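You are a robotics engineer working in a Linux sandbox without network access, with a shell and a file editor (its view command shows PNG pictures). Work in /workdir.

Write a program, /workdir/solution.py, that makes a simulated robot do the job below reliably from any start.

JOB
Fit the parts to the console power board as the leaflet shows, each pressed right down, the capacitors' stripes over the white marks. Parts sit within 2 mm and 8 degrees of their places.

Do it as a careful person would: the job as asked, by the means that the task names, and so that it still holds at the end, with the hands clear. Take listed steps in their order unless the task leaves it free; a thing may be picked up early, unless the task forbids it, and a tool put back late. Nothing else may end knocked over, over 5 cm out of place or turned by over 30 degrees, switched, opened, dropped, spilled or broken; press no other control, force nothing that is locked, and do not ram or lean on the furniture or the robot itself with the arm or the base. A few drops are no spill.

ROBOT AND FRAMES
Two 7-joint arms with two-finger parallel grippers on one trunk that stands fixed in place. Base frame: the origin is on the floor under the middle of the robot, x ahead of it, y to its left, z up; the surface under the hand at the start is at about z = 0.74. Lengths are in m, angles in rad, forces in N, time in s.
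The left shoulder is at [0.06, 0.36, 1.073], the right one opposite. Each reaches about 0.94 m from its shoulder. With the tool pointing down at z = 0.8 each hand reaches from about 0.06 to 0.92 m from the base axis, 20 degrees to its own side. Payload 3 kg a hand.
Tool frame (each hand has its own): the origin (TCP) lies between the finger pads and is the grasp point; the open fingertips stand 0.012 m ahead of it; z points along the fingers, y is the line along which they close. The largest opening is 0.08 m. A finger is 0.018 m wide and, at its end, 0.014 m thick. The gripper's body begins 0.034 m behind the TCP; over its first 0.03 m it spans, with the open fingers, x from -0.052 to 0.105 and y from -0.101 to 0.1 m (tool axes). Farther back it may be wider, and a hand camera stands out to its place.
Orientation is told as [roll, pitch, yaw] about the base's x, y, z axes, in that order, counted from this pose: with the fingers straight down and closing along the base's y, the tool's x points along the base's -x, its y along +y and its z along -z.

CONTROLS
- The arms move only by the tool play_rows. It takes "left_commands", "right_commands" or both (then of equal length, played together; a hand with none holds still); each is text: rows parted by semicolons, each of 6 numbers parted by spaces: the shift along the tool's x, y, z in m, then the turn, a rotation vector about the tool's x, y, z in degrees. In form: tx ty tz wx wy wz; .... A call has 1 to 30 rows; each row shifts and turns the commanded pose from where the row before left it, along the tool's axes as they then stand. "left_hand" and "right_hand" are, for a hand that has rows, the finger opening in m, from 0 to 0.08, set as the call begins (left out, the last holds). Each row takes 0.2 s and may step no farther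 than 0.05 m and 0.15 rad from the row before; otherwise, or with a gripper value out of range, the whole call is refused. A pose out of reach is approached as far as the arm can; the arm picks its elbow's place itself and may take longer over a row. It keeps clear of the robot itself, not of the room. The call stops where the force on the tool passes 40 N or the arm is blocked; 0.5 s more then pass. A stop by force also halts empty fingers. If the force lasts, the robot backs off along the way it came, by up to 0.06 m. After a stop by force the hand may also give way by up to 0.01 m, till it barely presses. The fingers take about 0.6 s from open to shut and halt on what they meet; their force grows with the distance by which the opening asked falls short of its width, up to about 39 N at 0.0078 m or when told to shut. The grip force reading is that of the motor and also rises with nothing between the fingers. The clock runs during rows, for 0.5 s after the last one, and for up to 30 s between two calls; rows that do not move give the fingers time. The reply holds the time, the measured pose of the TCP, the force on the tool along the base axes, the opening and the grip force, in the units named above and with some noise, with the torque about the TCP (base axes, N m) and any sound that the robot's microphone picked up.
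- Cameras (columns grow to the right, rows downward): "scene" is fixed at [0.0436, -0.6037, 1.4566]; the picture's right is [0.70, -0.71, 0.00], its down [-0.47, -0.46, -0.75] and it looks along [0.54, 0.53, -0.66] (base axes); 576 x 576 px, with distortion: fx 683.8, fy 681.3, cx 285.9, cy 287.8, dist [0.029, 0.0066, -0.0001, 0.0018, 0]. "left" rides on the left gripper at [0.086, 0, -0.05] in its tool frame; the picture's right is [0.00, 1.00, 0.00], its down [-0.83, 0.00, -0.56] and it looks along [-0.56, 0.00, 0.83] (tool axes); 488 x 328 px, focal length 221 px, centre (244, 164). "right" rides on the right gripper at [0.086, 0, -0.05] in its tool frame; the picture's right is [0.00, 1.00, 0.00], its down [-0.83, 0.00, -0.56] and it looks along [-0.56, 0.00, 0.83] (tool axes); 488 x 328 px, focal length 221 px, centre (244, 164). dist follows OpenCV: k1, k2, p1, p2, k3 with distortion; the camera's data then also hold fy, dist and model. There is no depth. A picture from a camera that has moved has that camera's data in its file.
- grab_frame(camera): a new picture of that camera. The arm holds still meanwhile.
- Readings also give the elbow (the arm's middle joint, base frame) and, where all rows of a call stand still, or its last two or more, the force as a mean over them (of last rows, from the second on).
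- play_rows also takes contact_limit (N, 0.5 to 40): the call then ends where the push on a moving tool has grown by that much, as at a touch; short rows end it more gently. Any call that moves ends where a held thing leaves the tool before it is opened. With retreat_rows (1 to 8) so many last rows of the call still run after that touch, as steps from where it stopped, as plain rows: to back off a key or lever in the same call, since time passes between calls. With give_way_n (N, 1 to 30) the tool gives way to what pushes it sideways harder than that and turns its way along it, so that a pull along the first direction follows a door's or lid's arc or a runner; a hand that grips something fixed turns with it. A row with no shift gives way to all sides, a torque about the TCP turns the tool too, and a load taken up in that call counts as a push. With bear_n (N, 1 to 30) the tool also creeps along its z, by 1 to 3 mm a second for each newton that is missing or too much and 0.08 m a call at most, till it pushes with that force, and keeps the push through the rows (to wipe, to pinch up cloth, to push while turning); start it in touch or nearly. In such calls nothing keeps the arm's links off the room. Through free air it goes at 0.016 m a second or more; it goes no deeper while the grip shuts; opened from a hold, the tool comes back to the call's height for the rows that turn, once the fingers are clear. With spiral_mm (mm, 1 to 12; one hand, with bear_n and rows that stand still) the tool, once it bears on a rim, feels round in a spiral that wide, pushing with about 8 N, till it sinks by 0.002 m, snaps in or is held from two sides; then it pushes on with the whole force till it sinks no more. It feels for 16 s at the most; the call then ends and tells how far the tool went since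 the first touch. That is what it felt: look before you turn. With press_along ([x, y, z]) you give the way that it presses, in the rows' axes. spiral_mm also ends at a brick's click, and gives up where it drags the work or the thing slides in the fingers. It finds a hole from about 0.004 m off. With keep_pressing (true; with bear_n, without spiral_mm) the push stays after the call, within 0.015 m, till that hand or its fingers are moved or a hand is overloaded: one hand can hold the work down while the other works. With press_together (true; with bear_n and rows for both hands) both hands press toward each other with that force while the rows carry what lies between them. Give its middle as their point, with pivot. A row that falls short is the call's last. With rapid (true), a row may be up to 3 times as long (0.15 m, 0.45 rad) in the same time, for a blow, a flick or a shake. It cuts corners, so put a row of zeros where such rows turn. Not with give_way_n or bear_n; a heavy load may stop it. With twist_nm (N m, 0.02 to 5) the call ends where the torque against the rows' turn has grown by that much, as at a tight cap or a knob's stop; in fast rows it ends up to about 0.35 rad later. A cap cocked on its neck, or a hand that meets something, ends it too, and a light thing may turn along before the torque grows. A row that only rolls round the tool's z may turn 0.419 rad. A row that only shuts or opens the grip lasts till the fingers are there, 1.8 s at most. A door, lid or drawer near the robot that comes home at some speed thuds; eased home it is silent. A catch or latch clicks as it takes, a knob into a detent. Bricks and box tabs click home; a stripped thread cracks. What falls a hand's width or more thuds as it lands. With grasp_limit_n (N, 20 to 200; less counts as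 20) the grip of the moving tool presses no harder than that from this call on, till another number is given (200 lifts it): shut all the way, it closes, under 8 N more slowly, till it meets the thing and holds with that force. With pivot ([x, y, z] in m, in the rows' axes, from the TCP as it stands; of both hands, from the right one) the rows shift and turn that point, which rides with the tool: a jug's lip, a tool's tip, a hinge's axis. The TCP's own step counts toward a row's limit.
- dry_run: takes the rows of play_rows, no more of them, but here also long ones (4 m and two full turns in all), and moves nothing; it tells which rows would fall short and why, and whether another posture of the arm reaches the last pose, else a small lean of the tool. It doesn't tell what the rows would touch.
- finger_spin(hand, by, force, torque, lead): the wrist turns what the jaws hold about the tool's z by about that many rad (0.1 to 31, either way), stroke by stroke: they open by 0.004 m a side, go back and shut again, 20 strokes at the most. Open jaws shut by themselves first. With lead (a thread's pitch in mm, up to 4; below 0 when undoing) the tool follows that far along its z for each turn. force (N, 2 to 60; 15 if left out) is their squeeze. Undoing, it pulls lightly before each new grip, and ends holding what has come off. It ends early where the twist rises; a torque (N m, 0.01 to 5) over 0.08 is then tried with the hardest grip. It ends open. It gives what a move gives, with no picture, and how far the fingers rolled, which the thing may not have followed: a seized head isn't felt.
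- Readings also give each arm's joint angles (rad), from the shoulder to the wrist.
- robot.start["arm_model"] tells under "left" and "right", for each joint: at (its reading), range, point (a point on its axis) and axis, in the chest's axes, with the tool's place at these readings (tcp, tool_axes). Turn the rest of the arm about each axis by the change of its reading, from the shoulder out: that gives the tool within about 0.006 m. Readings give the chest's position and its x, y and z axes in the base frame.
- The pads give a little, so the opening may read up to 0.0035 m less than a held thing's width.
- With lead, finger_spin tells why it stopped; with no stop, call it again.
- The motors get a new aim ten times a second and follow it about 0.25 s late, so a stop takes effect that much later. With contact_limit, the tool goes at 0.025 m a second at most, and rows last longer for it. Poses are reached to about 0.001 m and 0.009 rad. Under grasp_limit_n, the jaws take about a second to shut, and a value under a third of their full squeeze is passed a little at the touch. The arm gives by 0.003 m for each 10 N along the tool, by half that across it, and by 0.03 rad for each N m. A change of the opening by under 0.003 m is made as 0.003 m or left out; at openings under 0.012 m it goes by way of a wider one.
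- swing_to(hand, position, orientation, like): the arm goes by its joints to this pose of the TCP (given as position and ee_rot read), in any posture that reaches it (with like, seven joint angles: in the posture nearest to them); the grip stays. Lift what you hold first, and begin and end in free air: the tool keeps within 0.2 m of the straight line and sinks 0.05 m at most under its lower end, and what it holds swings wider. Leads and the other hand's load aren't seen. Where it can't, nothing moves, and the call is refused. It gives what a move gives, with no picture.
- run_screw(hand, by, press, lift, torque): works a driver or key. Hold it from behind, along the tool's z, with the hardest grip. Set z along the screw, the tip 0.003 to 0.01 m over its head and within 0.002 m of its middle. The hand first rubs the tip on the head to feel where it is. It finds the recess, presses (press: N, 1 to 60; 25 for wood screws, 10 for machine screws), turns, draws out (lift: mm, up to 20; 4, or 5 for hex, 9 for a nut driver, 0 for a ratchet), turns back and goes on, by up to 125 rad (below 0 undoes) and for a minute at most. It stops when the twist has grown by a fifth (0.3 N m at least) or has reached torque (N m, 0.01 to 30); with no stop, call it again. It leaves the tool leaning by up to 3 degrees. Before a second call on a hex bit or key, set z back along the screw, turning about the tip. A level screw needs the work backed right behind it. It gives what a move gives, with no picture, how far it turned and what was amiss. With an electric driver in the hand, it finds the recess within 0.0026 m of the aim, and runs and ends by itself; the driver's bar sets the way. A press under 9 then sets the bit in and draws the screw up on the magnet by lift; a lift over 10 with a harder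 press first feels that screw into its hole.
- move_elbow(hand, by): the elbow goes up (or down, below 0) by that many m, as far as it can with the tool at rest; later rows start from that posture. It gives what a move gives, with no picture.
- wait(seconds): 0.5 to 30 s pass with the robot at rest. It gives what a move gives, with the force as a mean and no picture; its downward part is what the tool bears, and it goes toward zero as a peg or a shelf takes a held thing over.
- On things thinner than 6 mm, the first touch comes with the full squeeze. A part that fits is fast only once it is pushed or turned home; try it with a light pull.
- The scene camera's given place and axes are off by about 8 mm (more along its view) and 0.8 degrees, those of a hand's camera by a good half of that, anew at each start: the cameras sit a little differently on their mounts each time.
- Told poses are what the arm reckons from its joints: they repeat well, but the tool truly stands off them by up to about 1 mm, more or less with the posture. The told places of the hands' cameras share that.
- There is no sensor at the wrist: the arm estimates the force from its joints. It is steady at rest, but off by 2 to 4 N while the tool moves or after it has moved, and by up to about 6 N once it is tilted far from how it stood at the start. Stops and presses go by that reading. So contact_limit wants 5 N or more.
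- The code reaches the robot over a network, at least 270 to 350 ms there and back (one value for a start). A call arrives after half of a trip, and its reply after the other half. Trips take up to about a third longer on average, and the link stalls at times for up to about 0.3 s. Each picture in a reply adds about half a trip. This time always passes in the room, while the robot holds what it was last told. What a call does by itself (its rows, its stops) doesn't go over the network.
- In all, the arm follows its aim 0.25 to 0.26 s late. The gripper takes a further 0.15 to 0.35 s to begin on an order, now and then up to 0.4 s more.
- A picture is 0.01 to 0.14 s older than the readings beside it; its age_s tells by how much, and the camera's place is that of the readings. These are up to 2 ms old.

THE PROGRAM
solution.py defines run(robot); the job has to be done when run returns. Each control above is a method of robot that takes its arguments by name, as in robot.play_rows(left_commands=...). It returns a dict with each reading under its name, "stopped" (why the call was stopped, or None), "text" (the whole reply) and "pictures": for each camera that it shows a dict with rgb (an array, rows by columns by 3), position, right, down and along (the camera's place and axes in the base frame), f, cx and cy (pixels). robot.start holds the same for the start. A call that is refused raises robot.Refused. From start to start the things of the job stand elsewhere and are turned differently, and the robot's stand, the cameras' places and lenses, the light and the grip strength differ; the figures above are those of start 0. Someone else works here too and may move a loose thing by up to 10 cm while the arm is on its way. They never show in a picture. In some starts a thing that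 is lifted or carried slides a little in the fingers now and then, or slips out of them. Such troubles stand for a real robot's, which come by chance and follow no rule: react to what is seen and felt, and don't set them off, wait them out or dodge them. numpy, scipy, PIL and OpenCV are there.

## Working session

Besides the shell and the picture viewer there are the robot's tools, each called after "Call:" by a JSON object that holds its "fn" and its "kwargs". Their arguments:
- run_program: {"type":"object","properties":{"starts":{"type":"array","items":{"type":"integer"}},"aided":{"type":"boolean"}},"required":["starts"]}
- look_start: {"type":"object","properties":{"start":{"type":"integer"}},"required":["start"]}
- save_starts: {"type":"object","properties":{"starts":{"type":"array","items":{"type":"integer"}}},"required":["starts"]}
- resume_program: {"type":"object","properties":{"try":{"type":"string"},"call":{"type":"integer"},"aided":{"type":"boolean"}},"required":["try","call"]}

Start 0 reads:
time: 0.0
left_position: [0.6417, 0.1967, 0.991]
left_ee_rot: [0.0, 0.0, 0.0]
left_contact_force: [0.0, 0.0, 0.0]
left_torque: [0.0, 0.0, 0.0]
left_opening: 0.0801
left_finger_force: 0.0
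left_joint angles: [0.204, 0.25, 0.073, 1.955, -0.023, 0.937, 0.288]
left_elbow: [0.2129, 0.3221, 1.3591]
right_position: [0.523, -0.4122, 1.0768]
right_ee_rot: [0.0, 0.0, 0.0]
right_contact_force: [0.0, 0.0, 0.0]
right_torque: [0.0, 0.0, 0.0]
right_opening: 0.0801
right_finger_force: 0.1
right_joint angles: [-0.106, -0.248, -0.005, 2.33, -0.002, 1.059, -0.112]
right_elbow: [0.0631, -0.361, 1.4]
chest position: [-0.0, 0.0, 1.073]
chest axes: [[1.0, 0.0, 0.0], [0.0, 1.0, 0.0], [0.0, 0.0, 1.0]]
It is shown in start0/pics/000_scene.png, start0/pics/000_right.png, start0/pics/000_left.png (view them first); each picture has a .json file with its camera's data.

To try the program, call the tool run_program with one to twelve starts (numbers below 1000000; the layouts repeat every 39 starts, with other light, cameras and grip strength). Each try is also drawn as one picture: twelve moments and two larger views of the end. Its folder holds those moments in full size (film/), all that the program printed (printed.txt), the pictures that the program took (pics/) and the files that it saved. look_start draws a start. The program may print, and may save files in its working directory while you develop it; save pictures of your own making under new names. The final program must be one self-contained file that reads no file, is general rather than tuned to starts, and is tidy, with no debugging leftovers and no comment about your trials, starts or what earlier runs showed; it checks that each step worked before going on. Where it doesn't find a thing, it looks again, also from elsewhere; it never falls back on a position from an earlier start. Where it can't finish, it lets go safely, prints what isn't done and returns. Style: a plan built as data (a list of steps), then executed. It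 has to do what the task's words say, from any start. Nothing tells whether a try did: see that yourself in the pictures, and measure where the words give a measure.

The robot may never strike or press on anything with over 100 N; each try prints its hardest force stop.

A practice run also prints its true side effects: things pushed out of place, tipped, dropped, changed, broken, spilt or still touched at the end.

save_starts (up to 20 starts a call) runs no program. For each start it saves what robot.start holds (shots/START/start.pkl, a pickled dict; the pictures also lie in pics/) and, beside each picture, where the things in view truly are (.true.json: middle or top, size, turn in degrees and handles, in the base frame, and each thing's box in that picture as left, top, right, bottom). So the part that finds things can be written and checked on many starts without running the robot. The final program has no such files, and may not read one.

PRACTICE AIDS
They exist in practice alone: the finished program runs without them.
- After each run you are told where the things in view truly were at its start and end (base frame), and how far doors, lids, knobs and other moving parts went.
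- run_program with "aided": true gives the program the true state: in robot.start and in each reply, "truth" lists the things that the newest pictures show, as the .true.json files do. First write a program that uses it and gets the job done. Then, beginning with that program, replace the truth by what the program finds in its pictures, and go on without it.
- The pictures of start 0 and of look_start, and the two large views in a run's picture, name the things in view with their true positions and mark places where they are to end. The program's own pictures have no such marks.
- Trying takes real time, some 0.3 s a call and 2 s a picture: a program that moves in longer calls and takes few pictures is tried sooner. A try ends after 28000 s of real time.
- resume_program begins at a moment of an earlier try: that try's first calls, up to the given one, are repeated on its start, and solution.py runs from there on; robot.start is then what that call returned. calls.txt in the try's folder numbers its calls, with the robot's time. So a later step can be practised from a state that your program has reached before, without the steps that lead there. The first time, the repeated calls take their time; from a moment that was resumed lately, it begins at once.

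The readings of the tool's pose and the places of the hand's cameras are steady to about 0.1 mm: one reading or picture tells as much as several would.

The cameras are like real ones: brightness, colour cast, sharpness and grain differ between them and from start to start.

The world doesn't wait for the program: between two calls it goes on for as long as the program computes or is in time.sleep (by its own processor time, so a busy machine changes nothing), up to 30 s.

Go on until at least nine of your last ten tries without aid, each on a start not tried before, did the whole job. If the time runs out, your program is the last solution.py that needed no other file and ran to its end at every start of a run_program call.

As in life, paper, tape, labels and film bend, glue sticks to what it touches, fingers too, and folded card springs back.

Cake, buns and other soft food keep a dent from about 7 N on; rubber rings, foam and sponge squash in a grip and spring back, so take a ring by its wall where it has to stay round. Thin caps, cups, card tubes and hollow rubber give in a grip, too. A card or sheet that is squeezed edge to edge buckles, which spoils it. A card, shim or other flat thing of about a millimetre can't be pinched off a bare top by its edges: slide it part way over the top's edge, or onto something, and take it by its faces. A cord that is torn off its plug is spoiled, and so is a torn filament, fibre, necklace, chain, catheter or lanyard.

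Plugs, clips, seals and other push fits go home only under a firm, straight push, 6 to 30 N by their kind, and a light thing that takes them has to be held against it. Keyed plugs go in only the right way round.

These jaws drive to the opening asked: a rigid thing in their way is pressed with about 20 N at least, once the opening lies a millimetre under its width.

```bash
cd /workdir; ls -laR . | head -50; cat start0/pics/*.json; nproc; free -g; python3 -c "import cv2, scipy, numpy; print(cv2.__version__, scipy.__version__, numpy.__version__)"; pip list 2>/dev/null
```

```text
.:
total 16
drwxr-xr-x  4 agent agent 4096 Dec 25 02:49 .
drwxr-xr-x 22 root  root  4096 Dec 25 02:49 ..
drwxr-xr-x  2 agent agent 4096 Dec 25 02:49 pics
drwxr-xr-x  3 agent agent 4096 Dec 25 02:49 start0

./pics:
total 8
drwxr-xr-x 2 agent agent 4096 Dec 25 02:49 .
drwxr-xr-x 4 agent agent 4096 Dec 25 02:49 ..

./start0:
total 12
drwxr-xr-x 3 agent agent 4096 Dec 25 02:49 .
drwxr-xr-x 4 agent agent 4096 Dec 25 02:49 ..
drwxr-xr-x 2 agent agent 4096 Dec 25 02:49 pics

./start0/pics:
total 968
drwxr-xr-x 2 agent agent   4096 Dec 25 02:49 .
drwxr-xr-x 3 agent agent   4096 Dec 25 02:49 ..
-rw-r--r-- 1 agent agent    195 Jan  1  1970 000_left.json
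-rw-r--r-- 1 agent agent 243007 Jan  1  1970 000_left.png
-rw-r--r-- 1 agent agent    195 Jan  1  1970 000_right.json
-rw-r--r-- 1 agent agent 236045 Jan  1  1970 000_right.png
-rw-r--r-- 1 agent agent    276 Jan  1  1970 000_scene.json
-rw-r--r-- 1 agent agent 484927 Jan  1  1970 000_scene.png
{"position": [0.5566, 0.197, 1.0412], "right": [0.0002, 1.0, -0.0008], "down": [0.8268, 0.0003, 0.5625], "along": [0.5625, -0.0008, -0.8268], "f": 220.8, "cx": 244.0, "cy": 164.0, "age_s": 0.023}{"position": [0.4365, -0.4123, 1.128], "right": [0.0002, 1.0, -0.0012], "down": [0.8266, 0.0006, 0.5627], "along": [0.5627, -0.001, -0.8266], "f": 220.8, "cx": 244.0, "cy": 164.0, "age_s": 0.055}{"position": [0.0436, -0.6037, 1.4566], "right": [0.7022, -0.7119, 0.0], "down": [-0.4676, -0.4612, -0.7541], "along": [0.5369, 0.5296, -0.6567], "f": 683.8, "cx": 285.9, "cy": 287.8, "fy": 681.3, "dist": [0.029, 0.0066, -0.0001, 0.0018, 0], "model": "radial", "age_s": 0.045}2
               total        used        free      shared  buff/cache   available
Mem:               3           0           3           0           0           3
Swap:              0           0           0
4.12.0 1.16.1 2.3.5
```

View /workdir/start0/pics/000_scene.png

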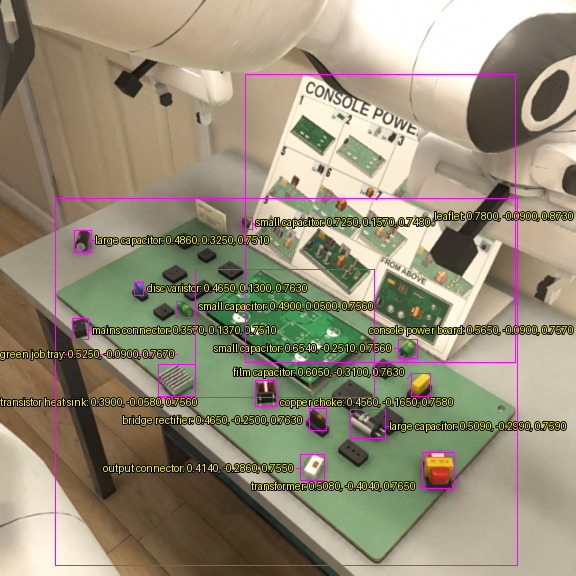

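View /workdir/start0/pics/000_left.png

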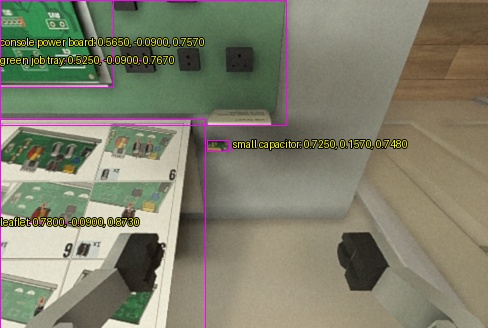

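View /workdir/start0/pics/000_right.png

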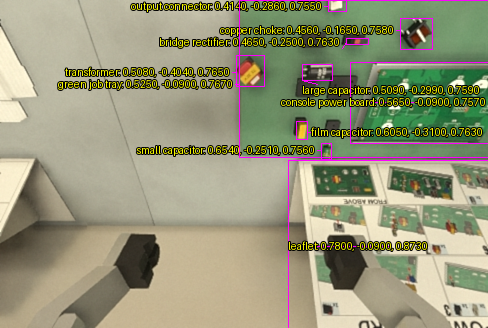

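Call:
{"fn": "save_starts", "kwargs": {"starts": [0,1,2,3,4,5,6,7,8,9,10,11,12,13,14,15,16,17,18,19]}}

```text
shots/0: start.pkl, pics/000_scene.true.json, pics/000_right.true.json, pics/000_left.true.json
shots/1: start.pkl, pics/000_scene.true.json, pics/000_right.true.json, pics/000_left.true.json
shots/2: start.pkl, pics/000_scene.true.json, pics/000_right.true.json, pics/000_left.true.json
shots/3: start.pkl, pics/000_scene.true.json, pics/000_right.true.json, pics/000_left.true.json
shots/4: start.pkl, pics/000_scene.true.json, pics/000_right.true.json, pics/000_left.true.json
shots/5: start.pkl, pics/000_scene.true.json, pics/000_right.true.json, pics/000_left.true.json
shots/6: start.pkl, pics/000_scene.true.json, pics/000_right.true.json, pics/000_left.true.json
shots/7: start.pkl, pics/000_scene.true.json, pics/000_right.true.json, pics/000_left.true.json
shots/8: start.pkl, pics/000_scene.true.json, pics/000_right.true.json, pics/000_left.true.json
shots/9: start.pkl, pics/000_scene.true.json, pics/000_right.true.json, pics/000_left.true.json
shots/10: start.pkl, pics/000_scene.true.json, pics/000_right.true.json, pics/000_left.true.json
shots/11: start.pkl, pics/000_scene.true.json, pics/000_right.true.json, pics/000_left.true.json
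shots/12: start.pkl, pics/000_scene.true.json, pics/000_right.true.json, pics/000_left.true.json
shots/13: start.pkl, pics/000_scene.true.json, pics/000_right.true.json, pics/000_left.true.json
shots/14: start.pkl, pics/000_scene.true.json, pics/000_right.true.json, pics/000_left.true.json
shots/15: start.pkl, pics/000_scene.true.json, pics/000_right.true.json, pics/000_left.true.json
shots/16: start.pkl, pics/000_scene.true.json, pics/000_right.true.json, pics/000_left.true.json
shots/17: start.pkl, pics/000_scene.true.json, pics/000_right.true.json, pics/000_left.true.json
shots/18: start.pkl, pics/000_scene.true.json, pics/000_right.true.json, pics/000_left.true.json
shots/19: start.pkl, pics/000_scene.true.json, pics/000_right.true.json, pics/000_left.true.json
```

Call:
{"fn": "save_starts", "kwargs": {"starts": [20,21,22,23,24,25,26,27,28,29,30,31,32,33,34,35,36,37,38,39]}}

```text
shots/20: start.pkl, pics/000_scene.true.json, pics/000_right.true.json, pics/000_left.true.json
shots/21: start.pkl, pics/000_scene.true.json, pics/000_right.true.json, pics/000_left.true.json
shots/22: start.pkl, pics/000_scene.true.json, pics/000_right.true.json, pics/000_left.true.json
shots/23: start.pkl, pics/000_scene.true.json, pics/000_right.true.json, pics/000_left.true.json
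shots/24: start.pkl, pics/000_scene.true.json, pics/000_right.true.json, pics/000_left.true.json
shots/25: start.pkl, pics/000_scene.true.json, pics/000_right.true.json, pics/000_left.true.json
shots/26: start.pkl, pics/000_scene.true.json, pics/000_right.true.json, pics/000_left.true.json
shots/27: start.pkl, pics/000_scene.true.json, pics/000_right.true.json, pics/000_left.true.json
shots/28: start.pkl, pics/000_scene.true.json, pics/000_right.true.json, pics/000_left.true.json
shots/29: start.pkl, pics/000_scene.true.json, pics/000_right.true.json, pics/000_left.true.json
shots/30: start.pkl, pics/000_scene.true.json, pics/000_right.true.json, pics/000_left.true.json
shots/31: start.pkl, pics/000_scene.true.json, pics/000_right.true.json, pics/000_left.true.json
shots/32: start.pkl, pics/000_scene.true.json, pics/000_right.true.json, pics/000_left.true.json
shots/33: start.pkl, pics/000_scene.true.json, pics/000_right.true.json, pics/000_left.true.json
shots/34: start.pkl, pics/000_scene.true.json, pics/000_right.true.json, pics/000_left.true.json
shots/35: start.pkl, pics/000_scene.true.json, pics/000_right.true.json, pics/000_left.true.json
shots/36: start.pkl, pics/000_scene.true.json, pics/000_right.true.json, pics/000_left.true.json
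shots/37: start.pkl, pics/000_scene.true.json, pics/000_right.true.json, pics/000_left.true.json
shots/38: start.pkl, pics/000_scene.true.json, pics/000_right.true.json, pics/000_left.true.json
shots/39: start.pkl, pics/000_scene.true.json, pics/000_right.true.json, pics/000_left.true.json
```

```bash
cd /workdir; ls shots/0 shots/0/pics; cat shots/0/pics/000_scene.true.json; python3 -c "
import pickle
d=pickle.load(open('shots/0/start.pkl','rb'))
for k,v in d.items():
    if k=='pictures':
        for c,p in v.items(): print(c,{a:(b if a!='rgb' else b.shape) for a,b in p.items()})
    else: print(k,v)
"
```

```text
shots/0:
pics
start.pkl

shots/0/pics:
000_left.json
000_left.png
000_left.true.json
000_right.json
000_right.png
000_right.true.json
000_scene.json
000_scene.png
000_scene.true.json
{"time_s": 0.0, "things": [{"name": "mains connector", "centre": [0.357, 0.137, 0.751], "size": [0.018, 0.024, 0.023], "yaw": 155.0, "tilt": 180, "foot_top_z": [0.74, 0.763], "box": [72, 318, 88, 339]}, {"name": "disc varistor", "centre": [0.465, 0.13, 0.763], "size": [0.018, 0.006, 0.027], "yaw": -90.0, "tilt": 0, "foot_top_z": [0.75, 0.777], "box": [134, 282, 143, 295]}, {"name": "film capacitor", "centre": [0.605, -0.31, 0.763], "size": [0.026, 0.011, 0.026], "yaw": 0.0, "tilt": 0, "foot_top_z": [0.75, 0.776], "box": [411, 373, 430, 396]}, {"name": "copper choke", "centre": [0.456, -0.165, 0.758], "size": [0.026, 0.02, 0.032], "yaw": 140.0, "tilt": 90, "foot_top_z": [0.748, 0.768], "box": [255, 380, 276, 406]}, {"name": "bridge rectifier", "centre": [0.465, -0.25, 0.763], "size": [0.022, 0.006, 0.026], "yaw": 90.0, "tilt": 0, "foot_top_z": [0.75, 0.776], "box": [309, 408, 326, 430]}, {"name": "large capacitor", "centre": [0.486, 0.325, 0.751], "size": [0.022, 0.022, 0.043],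 "yaw": -43.0, "tilt": 90, "foot_top_z": [0.736, 0.766], "box": [74, 230, 91, 252]}, {"name": "large capacitor", "centre": [0.509, -0.299, 0.759], "size": [0.022, 0.022, 0.043], "yaw": 2.0, "tilt": 90, "foot_top_z": [0.746, 0.771], "box": [350, 409, 385, 438]}, {"name": "transistor heat sink", "centre": [0.39, -0.058, 0.756], "size": [0.036, 0.016, 0.039], "yaw": -94.0, "tilt": 90, "foot_top_z": [0.748, 0.764], "box": [158, 364, 195, 396]}, {"name": "transformer", "centre": [0.508, -0.404, 0.765], "size": [0.034, 0.03, 0.035], "yaw": -136.0, "tilt": 0, "foot_top_z": [0.748, 0.783], "box": [422, 452, 454, 488]}, {"name": "small capacitor", "centre": [0.725, 0.157, 0.748], "size": [0.016, 0.016, 0.032], "yaw": 175.0, "tilt": 90, "foot_top_z": [0.737, 0.759], "box": [241, 217, 252, 229]}, {"name": "small capacitor", "centre": [0.654, -0.251, 0.756], "size": [0.016, 0.016, 0.032], "yaw": -84.0, "tilt": 90, "foot_top_z": [0.746, 0.766], "box": [398, 339, 417, 358]}, {"name": "small capacitor", "centre": [0.49, 0.05, 0.756], "size": [0.016, 0.016, 0.032], "yaw": 175.0, "tilt": 90, "foot_top_z": [0.747, 0.765], "box": [176, 301, 195, 317]}, {"name": "output connector", "centre": [0.414, -0.286, 0.755], "size": [0.014, 0.026, 0.021], "yaw": -73.0, "tilt": 90, "foot_top_z": [0.748, 0.762], "box": [300, 454, 324, 480]}, {"name": "leaflet", "centre": [0.78, -0.09, 0.873], "size": [0.42, 0.193, 0.265], "yaw": -90.0, "tilt": 0, "foot_top_z": [0.74, 1.005], "box": [245, 74, 515, 362]}, {"name": "console power board", "centre": [0.565, -0.09, 0.757], "size": [0.238, 0.138, 0.018], "yaw": -90.0, "tilt": 0, "foot_top_z": [0.748, 0.766], "box": [195, 269, 374, 397]}, {"name": "green job tray", "centre": [0.525, -0.09, 0.767], "size": [0.66, 0.3, 0.054], "yaw": -90.0, "tilt": 0, "foot_top_z":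 [0.74, 0.794], "box": [55, 198, 517, 565]}]}stopped None
text time: 0.0
left_position: [0.6417, 0.1967, 0.991]
left_ee_rot: [0.0, 0.0, 0.0]
left_contact_force: [0.0, 0.0, 0.0]
left_torque: [0.0, 0.0, 0.0]
left_opening: 0.0801
left_finger_force: 0.0
left_joint angles: [0.204, 0.25, 0.073, 1.955, -0.023, 0.937, 0.288]
left_elbow: [0.2129, 0.3221, 1.3591]
right_position: [0.523, -0.4122, 1.0768]
right_ee_rot: [0.0, 0.0, 0.0]
right_contact_force: [0.0, 0.0, 0.0]
right_torque: [0.0, 0.0, 0.0]
right_opening: 0.0801
right_finger_force: 0.1
right_joint angles: [-0.106, -0.248, -0.005, 2.33, -0.002, 1.059, -0.112]
right_elbow: [0.0631, -0.361, 1.4]
chest position: [-0.0, 0.0, 1.073]
chest axes: [[1.0, 0.0, 0.0], [0.0, 1.0, 0.0], [0.0, 0.0, 1.0]]
time 0.0
left_position [0.6417, 0.1967, 0.991]
left_ee_rot [0.0, 0.0, 0.0]
left_contact_force [0.0, 0.0, 0.0]
left_torque [0.0, 0.0, 0.0]
left_opening 0.0801
left_finger_force 0.0
left_joint angles [0.204, 0.25, 0.073, 1.955, -0.023, 0.937, 0.288]
left_elbow [0.2129, 0.3221, 1.3591]
right_position [0.523, -0.4122, 1.0768]
right_ee_rot [0.0, 0.0, 0.0]
right_contact_force [0.0, 0.0, 0.0]
right_torque [0.0, 0.0, 0.0]
right_opening 0.0801
right_finger_force 0.1
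right_joint angles [-0.106, -0.248, -0.005, 2.33, -0.002, 1.059, -0.112]
right_elbow [0.0631, -0.361, 1.4]
chest position [-0.0, 0.0, 1.073]
chest axes [[1.0, 0.0, 0.0], [0.0, 1.0, 0.0], [0.0, 0.0, 1.0]]
scene {'position': array([ 0.0436, -0.6037,  1.4566]), 'right': array([ 0.7022, -0.7119,  0.    ]), 'down': array([-0.4676, -0.4612, -0.7541]), 'along': array([ 0.5369,  0.5296, -0.6567]), 'f': 683.8, 'cx': 285.9, 'cy': 287.8, 'fy': 681.3, 'dist': array([ 0.029 ,  0.0066, -0.0001,  0.0018,  0.    ]), 'model': 'radial', 'age_s': 0.045, 'rgb': (576, 576, 3)}
right {'position': array([ 0.4365, -0.4123,  1.128 ]), 'right': array([ 2.0e-04,  1.0e+00, -1.2e-03]), 'down': array([8.266e-01, 6.000e-04, 5.627e-01]), 'along': array([ 0.5627, -0.001 , -0.8266]), 'f': 220.8, 'cx': 244.0, 'cy': 164.0, 'age_s': 0.055, 'rgb': (328, 488, 3)}
left {'position': array([0.5566, 0.197 , 1.0412]), 'right': array([ 2.e-04,  1.e+00, -8.e-04]), 'down': array([8.268e-01, 3.000e-04, 5.625e-01]), 'along': array([ 5.625e-01, -8.000e-04, -8.268e-01]), 'f': 220.8, 'cx': 244.0, 'cy': 164.0, 'age_s': 0.023, 'rgb': (328, 488, 3)}
arm_model {'left': {'at': [0.20351, 0.25028, 0.07418, 1.95494, -0.02286, 0.93689, 0.28868], 'range': [[-2.86234, 2.86234], [-1.72788, 1.72788], [-2.86234, 2.86234], [0.10472, 3.03687], [-2.86234, 2.86234], [-0.57596, 3.12414], [-3.64774, 2.07694]], 'point': [[0.06, 0.36, 0.0], [0.06, 0.36, 0.0], [0.1367, 0.3442, 0.3062], [0.2135, 0.3221, 0.2858], [0.5575, 0.2219, 0.1249], [0.5575, 0.2219, 0.1249], [0.6419, 0.1968, 0.0179]], 'axis': [[0.0, 0.0, -1.0], [0.202, 0.9794, 0.0], [-0.2426, 0.05, -0.9688], [0.2718, 0.9622, -0.0184], [-0.7725, 0.2295, 0.5921], [0.2848, 0.9586, 0.0], [-0.0003, 0.0, 1.0]], 'slides': [False, False, False, False, False, False, False], 'tcp': [0.6419, 0.1968, -0.0821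], 'tool_axes': [[-1.0, 0.0001, -0.0003], [0.0001, 1.0, 0.0], [0.0003, 0.0, -1.0]]}, 'right': {'at': [-0.10664, -0.24714, -0.00541, 2.32914, -0.00157, 1.05907, -0.111], 'range': [[-2.86234, 2.86234], [-1.72788, 1.72788], [-2.86234, 2.86234], [0.10472, 3.03687], [-2.86234, 2.86234], [-0.57596, 3.12414], [-3.64774, 2.07694]], 'point': [[0.06, -0.36, 0.0], [0.06, -0.36, 0.0], [-0.0169, -0.3518, 0.3064], [0.0626, -0.3607, 0.3266], [0.4356, -0.4025, 0.2106], [0.4356, -0.4025, 0.2106], [0.5231, -0.4122, 0.1037]], 'axis': [[0.0, 0.0, 1.0], [0.1065, 0.9943, 0.0], [-0.2432, 0.0261, 0.9696], [0.1117, 0.9937, 0.0013], [0.8667, -0.0967, -0.4893], [0.1109, 0.9938, 0.0], [0.0004, -0.0001, -1.0]], 'slides': [False, False, False, False, False, False, False], 'tcp': [0.5231, -0.4122, 0.0037], 'tool_axes': [[-1.0, 0.0002, -0.0004], [0.0002, 1.0, -0.0001], [0.0004, -0.0001, -1.0]]}}
```

```bash
cd /workdir; python3 -c "
import json
for s in range(40):
    d=json.load(open(f'shots/{s}/pics/000_scene.true.json'))
    print('--',s, len(d['things']))
    if s<8:
      for t in d['things']:
        print('  ',t['name'],t['centre'],t['size'],t['yaw'],t['tilt'],t['foot_top_z'], {k:v for k,v in t.items() if k not in ('name','centre','size','yaw','tilt','foot_top_z','box')})
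"
mkdir -p v; python3 -c "
import cv2, numpy as np
ims=[cv2.imread(f'shots/{s}/pics/000_scene.png') for s in range(12)]
cv2.imwrite('v/a.png', np.vstack([np.hstack(ims[i*3:i*3+3]) for i in range(2)]))
cv2.imwrite('v/b.png', np.vstack([np.hstack(ims[i*3:i*3+3]) for i in range(2,4)]))
cv2.imwrite('v/c.png', cv2.resize(ims[0],None,fx=3,fy=3,interpolation=cv2.INTER_CUBIC))
"
```

```text
-- 0 16
   mains connector [0.357, 0.137, 0.751] [0.018, 0.024, 0.023] 155.0 180 [0.74, 0.763] {}
   disc varistor [0.465, 0.13, 0.763] [0.018, 0.006, 0.027] -90.0 0 [0.75, 0.777] {}
   film capacitor [0.605, -0.31, 0.763] [0.026, 0.011, 0.026] 0.0 0 [0.75, 0.776] {}
   copper choke [0.456, -0.165, 0.758] [0.026, 0.02, 0.032] 140.0 90 [0.748, 0.768] {}
   bridge rectifier [0.465, -0.25, 0.763] [0.022, 0.006, 0.026] 90.0 0 [0.75, 0.776] {}
   large capacitor [0.486, 0.325, 0.751] [0.022, 0.022, 0.043] -43.0 90 [0.736, 0.766] {}
   large capacitor [0.509, -0.299, 0.759] [0.022, 0.022, 0.043] 2.0 90 [0.746, 0.771] {}
   transistor heat sink [0.39, -0.058, 0.756] [0.036, 0.016, 0.039] -94.0 90 [0.748, 0.764] {}
   transformer [0.508, -0.404, 0.765] [0.034, 0.03, 0.035] -136.0 0 [0.748, 0.783] {}
   small capacitor [0.725, 0.157, 0.748] [0.016, 0.016, 0.032] 175.0 90 [0.737, 0.759] {}
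   small capacitor [0.654, -0.251, 0.756] [0.016, 0.016, 0.032] -84.0 90 [0.746, 0.766] {}
   small capacitor [0.49, 0.05, 0.756] [0.016, 0.016, 0.032] 175.0 90 [0.747, 0.765] {}
   output connector [0.414, -0.286, 0.755] [0.014, 0.026, 0.021] -73.0 90 [0.748, 0.762] {}
   leaflet [0.78, -0.09, 0.873] [0.42, 0.193, 0.265] -90.0 0 [0.74, 1.005] {}
   console power board [0.565, -0.09, 0.757] [0.238, 0.138, 0.018] -90.0 0 [0.748, 0.766] {}
   green job tray [0.525, -0.09, 0.767] [0.66, 0.3, 0.054] -90.0 0 [0.74, 0.794] {}
-- 1 16
   mains connector [0.356, 0.172, 0.751] [0.018, 0.024, 0.023] 176.0 180 [0.74, 0.763] {}
   disc varistor [0.465, 0.23, 0.763] [0.018, 0.006, 0.027] -90.0 0 [0.75, 0.777] {}
   film capacitor [0.656, -0.219, 0.753] [0.026, 0.011, 0.026] 146.0 90 [0.748, 0.759] {}
   copper choke [0.432, 0.057, 0.758] [0.026, 0.02, 0.032] 20.0 90 [0.748, 0.768] {}
   bridge rectifier [0.465, -0.15, 0.763] [0.022, 0.006, 0.026] 90.0 0 [0.75, 0.776] {}
   large capacitor [0.494, 0.165, 0.759] [0.022, 0.022, 0.043] -5.0 90 [0.748, 0.77] {}
   large capacitor [0.567, -0.292, 0.759] [0.022, 0.022, 0.043] -56.0 90 [0.748, 0.77] {}
   transistor heat sink [0.393, 0.224, 0.756] [0.036, 0.016, 0.039] 156.0 90 [0.748, 0.764] {}
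   transformer [0.396, -0.173, 0.765] [0.034, 0.03, 0.035] -141.0 0 [0.748, 0.783] {}
   small capacitor [0.604, 0.202, 0.756] [0.016, 0.016, 0.032] -87.0 90 [0.748, 0.764] {}
   small capacitor [0.605, -0.18, 0.756] [0.016, 0.016, 0.032] 15.0 90 [0.748, 0.764] {}
   small capacitor [0.461, 0.123, 0.756] [0.016, 0.016, 0.032] 53.0 90 [0.748, 0.764] {}
   output connector [0.457, -0.298, 0.755] [0.014, 0.026, 0.021] -161.0 90 [0.748, 0.762] {}
   console power board [0.565, 0.01, 0.757] [0.238, 0.138, 0.018] -90.0 0 [0.748, 0.766] {}
   green job tray [0.525, 0.01, 0.767] [0.66, 0.3, 0.054] -90.0 0 [0.74, 0.794] {}
   leaflet [0.78, 0.01, 0.873] [0.42, 0.193, 0.265] -90.0 0 [0.74, 1.005] {}
-- 2 16
   mains connector [0.408, -0.075, 0.757] [0.018, 0.024, 0.023] 119.0 90 [0.748, 0.766] {}
   disc varistor [0.465, 0.13, 0.763] [0.018, 0.006, 0.027] -90.0 0 [0.75, 0.777] {}
   film capacitor [0.605, -0.31, 0.763] [0.026, 0.011, 0.026] 0.0 0 [0.75, 0.776] {}
   copper choke [0.55, 0.261, 0.75] [0.026, 0.02, 0.032] -86.0 90 [0.74, 0.76] {}
   bridge rectifier [0.465, -0.25, 0.763] [0.022, 0.006, 0.026] 90.0 0 [0.75, 0.776] {}
   large capacitor [0.491, 0.218, 0.759] [0.022, 0.022, 0.043] 21.0 90 [0.746, 0.772] {}
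   large capacitor [0.444, -0.325, 0.759] [0.022, 0.022, 0.043] 15.0 90 [0.747, 0.771] {}
   transistor heat sink [0.414, 0.135, 0.756] [0.036, 0.016, 0.039] 66.0 90 [0.748, 0.764] {}
   transformer [0.416, -0.179, 0.765] [0.034, 0.03, 0.035] 109.0 0 [0.748, 0.783] {}
   small capacitor [0.625, 0.151, 0.756] [0.016, 0.016, 0.032] 52.0 90 [0.745, 0.767] {}
   small capacitor [0.642, -0.267, 0.756] [0.016, 0.016, 0.032] -14.0 90 [0.747, 0.765] {}
   small capacitor [0.354, 0.104, 0.748] [0.016, 0.016, 0.032] 177.0 90 [0.738, 0.757] {}
   output connector [0.423, -0.235, 0.755] [0.014, 0.026, 0.021] 100.0 90 [0.748, 0.762] {}
   console power board [0.565, -0.09, 0.757] [0.238, 0.138, 0.018] -90.0 0 [0.748, 0.766] {}
   green job tray [0.525, -0.09, 0.767] [0.66, 0.3, 0.054] -90.0 0 [0.74, 0.794] {}
   leaflet [0.78, -0.09, 0.873] [0.42, 0.193, 0.265] -90.0 0 [0.74, 1.005] {}
-- 3 16
   mains connector [0.508, 0.228, 0.757] [0.018, 0.024, 0.023] 56.0 90 [0.748, 0.766] {}
   disc varistor [0.415, 0.13, 0.763] [0.018, 0.006, 0.027] -90.0 0 [0.75, 0.777] {}
   film capacitor [0.622, -0.342, 0.753] [0.026, 0.011, 0.026] 162.0 90 [0.748, 0.759] {}
   copper choke [0.443, 0.073, 0.758] [0.026, 0.02, 0.032] -172.0 90 [0.748, 0.768] {}
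   bridge rectifier [0.415, -0.25, 0.763] [0.022, 0.006, 0.026] 90.0 0 [0.75, 0.776] {}
   large capacitor [0.449, 0.119, 0.759] [0.022, 0.022, 0.043] -2.0 90 [0.748, 0.77] {}
   large capacitor [0.475, -0.387, 0.759] [0.022, 0.022, 0.043] -70.0 90 [0.748, 0.77] {}
   transistor heat sink [0.374, 0.186, 0.756] [0.036, 0.016, 0.039] -126.0 90 [0.748, 0.764] {}
   transformer [0.363, -0.177, 0.765] [0.034, 0.03, 0.035] 107.0 0 [0.748, 0.783] {}
   small capacitor [0.584, 0.123, 0.756] [0.016, 0.016, 0.032] -12.0 90 [0.748, 0.764] {}
   small capacitor [0.58, -0.294, 0.756] [0.016, 0.016, 0.032] 27.0 90 [0.748, 0.764] {}
   small capacitor [0.417, 0.019, 0.756] [0.016, 0.016, 0.032] -100.0 90 [0.748, 0.764] {}
   output connector [0.529, -0.365, 0.755] [0.014, 0.026, 0.021] 108.0 90 [0.748, 0.762] {}
   console power board [0.515, -0.09, 0.757] [0.238, 0.138, 0.018] -90.0 0 [0.748, 0.766] {}
   green job tray [0.475, -0.09, 0.767] [0.66, 0.3, 0.054] -90.0 0 [0.74, 0.794] {}
   leaflet [0.73, -0.09, 0.873] [0.42, 0.193, 0.265] -90.0 0 [0.74, 1.005] {}
-- 4 16
   mains connector [0.375, 0.189, 0.757] [0.018, 0.024, 0.023] 109.0 90 [0.748, 0.766] {}
   disc varistor [0.365, 0.13, 0.763] [0.018, 0.006, 0.027] -90.0 0 [0.75, 0.777] {}
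   film capacitor [0.538, -0.296, 0.753] [0.026, 0.011, 0.026] 161.0 90 [0.748, 0.759] {}
   copper choke [0.302, 0.121, 0.758] [0.026, 0.02, 0.032] -66.0 90 [0.748, 0.768] {}
   bridge rectifier [0.365, -0.25, 0.763] [0.022, 0.006, 0.026] 90.0 0 [0.75, 0.776] {}
   large capacitor [0.445, 0.176, 0.759] [0.022, 0.022, 0.043] 77.0 90 [0.745, 0.773] {}
   large capacitor [0.408, -0.326, 0.759] [0.022, 0.022, 0.043] -177.0 90 [0.746, 0.772] {}
   transistor heat sink [0.346, -0.011, 0.756] [0.036, 0.016, 0.039] -169.0 90 [0.748, 0.764] {}
   transformer [0.473, -0.392, 0.765] [0.034, 0.03, 0.035] -163.0 0 [0.748, 0.783] {}
   small capacitor [0.537, 0.219, 0.756] [0.016, 0.016, 0.032] -76.0 90 [0.746, 0.765] {}
   small capacitor [0.482, -0.241, 0.756] [0.016, 0.016, 0.032] 8.0 90 [0.746, 0.766] {}
   small capacitor [0.325, 0.06, 0.756] [0.016, 0.016, 0.032] -1.0 90 [0.747, 0.765] {}
   output connector [0.351, -0.057, 0.755] [0.014, 0.026, 0.021] 131.0 90 [0.748, 0.762] {}
   leaflet [0.683, -0.037, 0.873] [0.42, 0.193, 0.265] -90.0 0 [0.74, 1.005] {}
   console power board [0.465, -0.09, 0.757] [0.238, 0.138, 0.018] -90.0 0 [0.748, 0.766] {}
   green job tray [0.425, -0.09, 0.767] [0.66, 0.3, 0.054] -90.0 0 [0.74, 0.794] {}
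-- 5 16
   mains connector [0.276, 0.241, 0.757] [0.018, 0.024, 0.023] 163.0 90 [0.748, 0.766] {}
   disc varistor [0.365, 0.23, 0.763] [0.018, 0.006, 0.027] -90.0 0 [0.75, 0.777] {}
   film capacitor [0.543, -0.227, 0.753] [0.026, 0.011, 0.026] 88.0 90 [0.748, 0.759] {}
   copper choke [0.537, 0.298, 0.758] [0.026, 0.02, 0.032] -98.0 90 [0.748, 0.768] {}
   bridge rectifier [0.365, -0.15, 0.763] [0.022, 0.006, 0.026] 90.0 0 [0.75, 0.776] {}
   large capacitor [0.426, 0.296, 0.759] [0.022, 0.022, 0.043] -91.0 90 [0.744, 0.775] {}
   large capacitor [0.386, -0.307, 0.759] [0.022, 0.022, 0.043] 131.0 90 [0.747, 0.771] {}
   transistor heat sink [0.314, 0.164, 0.756] [0.036, 0.016, 0.039] 102.0 90 [0.748, 0.764] {}
   transformer [0.326, -0.174, 0.765] [0.034, 0.03, 0.035] 166.0 0 [0.748, 0.783] {}
   small capacitor [0.556, 0.212, 0.756] [0.016, 0.016, 0.032] -62.0 90 [0.747, 0.765] {}
   small capacitor [0.512, -0.181, 0.756] [0.016, 0.016, 0.032] -151.0 90 [0.748, 0.764] {}
   small capacitor [0.325, 0.118, 0.756] [0.016, 0.016, 0.032] -95.0 90 [0.747, 0.765] {}
   output connector [0.523, -0.297, 0.755] [0.014, 0.026, 0.021] -81.0 90 [0.748, 0.762] {}
   leaflet [0.682, 0.019, 0.873] [0.42, 0.193, 0.265] -89.0 0 [0.74, 1.005] {}
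   console power board [0.465, 0.01, 0.757] [0.238, 0.138, 0.018] -90.0 0 [0.748, 0.766] {}
   green job tray [0.425, 0.01, 0.767] [0.66, 0.3, 0.054] -90.0 0 [0.74, 0.794] {}
-- 6 16
   mains connector [0.593, 0.309, 0.757] [0.018, 0.024, 0.023] 64.0 90 [0.748, 0.766] {}
   disc varistor [0.565, 0.23, 0.763] [0.018, 0.006, 0.027] -90.0 0 [0.75, 0.777] {}
   film capacitor [0.749, -0.188, 0.753] [0.026, 0.011, 0.026] -83.0 90 [0.748, 0.759] {}
   copper choke [0.483, 0.275, 0.758] [0.026, 0.02, 0.032] 6.0 90 [0.748, 0.768] {}
   bridge rectifier [0.565, -0.15, 0.763] [0.022, 0.006, 0.026] 90.0 0 [0.75, 0.776] {}
   large capacitor [0.635, 0.23, 0.771] [0.022, 0.022, 0.043] -90.0 0 [0.75, 0.793] {}
   large capacitor [0.642, -0.298, 0.759] [0.022, 0.022, 0.043] -132.0 90 [0.748, 0.77] {}
   transistor heat sink [0.714, 0.337, 0.756] [0.036, 0.016, 0.039] -112.0 90 [0.748, 0.764] {}
   transformer [0.513, 0.112, 0.765] [0.034, 0.03, 0.035] 165.0 0 [0.748, 0.783] {}
   small capacitor [0.705, 0.23, 0.766] [0.016, 0.016, 0.032] 90.0 0 [0.75, 0.782] {}
   small capacitor [0.705, -0.15, 0.766] [0.016, 0.016, 0.032] -90.0 0 [0.75, 0.782] {}
   small capacitor [0.458, 0.114, 0.748] [0.016, 0.016, 0.032] 170.0 90 [0.737, 0.759] {}
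   output connector [0.52, -0.182, 0.755] [0.014, 0.026, 0.021] -120.0 90 [0.748, 0.762] {}
   console power board [0.665, 0.01, 0.757] [0.238, 0.138, 0.018] -90.0 0 [0.748, 0.766] {}
   green job tray [0.625, 0.01, 0.767] [0.66, 0.3, 0.054] -90.0 0 [0.74, 0.794] {}
   leaflet [0.88, 0.01, 0.873] [0.42, 0.193, 0.265] -90.0 0 [0.74, 1.005] {}
-- 7 16
   mains connector [0.554, 0.011, 0.757] [0.018, 0.024, 0.023] 7.0 90 [0.748, 0.766] {}
   disc varistor [0.565, 0.23, 0.763] [0.018, 0.006, 0.027] -90.0 0 [0.75, 0.777] {}
   film capacitor [0.788, -0.221, 0.75] [0.026, 0.011, 0.026] -166.0 86 [0.739, 0.76] {}
   copper choke [0.484, 0.252, 0.758] [0.026, 0.02, 0.032] 63.0 90 [0.748, 0.768] {}
   bridge rectifier [0.565, -0.15, 0.763] [0.022, 0.006, 0.026] 90.0 0 [0.75, 0.776] {}
   large capacitor [0.644, 0.181, 0.772] [0.022, 0.022, 0.043] 21.0 0 [0.751, 0.794] {}
   large capacitor [0.692, -0.268, 0.759] [0.022, 0.022, 0.043] 129.0 90 [0.748, 0.77] {}
   transistor heat sink [0.469, -0.11, 0.755] [0.036, 0.016, 0.039] -112.0 106 [0.739, 0.77] {}
   transformer [0.507, 0.099, 0.765] [0.034, 0.03, 0.035] 41.0 0 [0.748, 0.783] {}
   small capacitor [0.748, 0.289, 0.756] [0.016, 0.016, 0.032] 136.0 90 [0.746, 0.765] {}
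   small capacitor [0.754, -0.177, 0.756] [0.016, 0.016, 0.032] -45.0 90 [0.747, 0.765] {}
   small capacitor [0.523, 0.158, 0.756] [0.016, 0.016, 0.032] -64.0 90 [0.747, 0.765] {}
   output connector [0.537, -0.24, 0.755] [0.014, 0.026, 0.021] -93.0 90 [0.748, 0.762] {}
   green job tray [0.625, 0.01, 0.767] [0.66, 0.3, 0.054] -90.0 0 [0.74, 0.794] {}
   console power board [0.665, 0.01, 0.757] [0.238, 0.138, 0.018] -90.0 0 [0.748, 0.766] {}
   leaflet [0.88, 0.01, 0.873] [0.42, 0.193, 0.265] -90.0 0 [0.74, 1.005] {}
-- 8 16
-- 9 16
-- 10 16
-- 11 16
-- 12 16
-- 13 16
-- 14 16
-- 15 16
-- 16 16
-- 17 16
-- 18 16
-- 19 16
-- 20 16
-- 21 16
-- 22 16
-- 23 16
-- 24 16
-- 25 16
-- 26 16
-- 27 16
-- 28 16
-- 29 15
-- 30 16
-- 31 16
-- 32 16
-- 33 16
-- 34 16
-- 35 16
-- 36 16
-- 37 16
-- 38 16
-- 39 16
```

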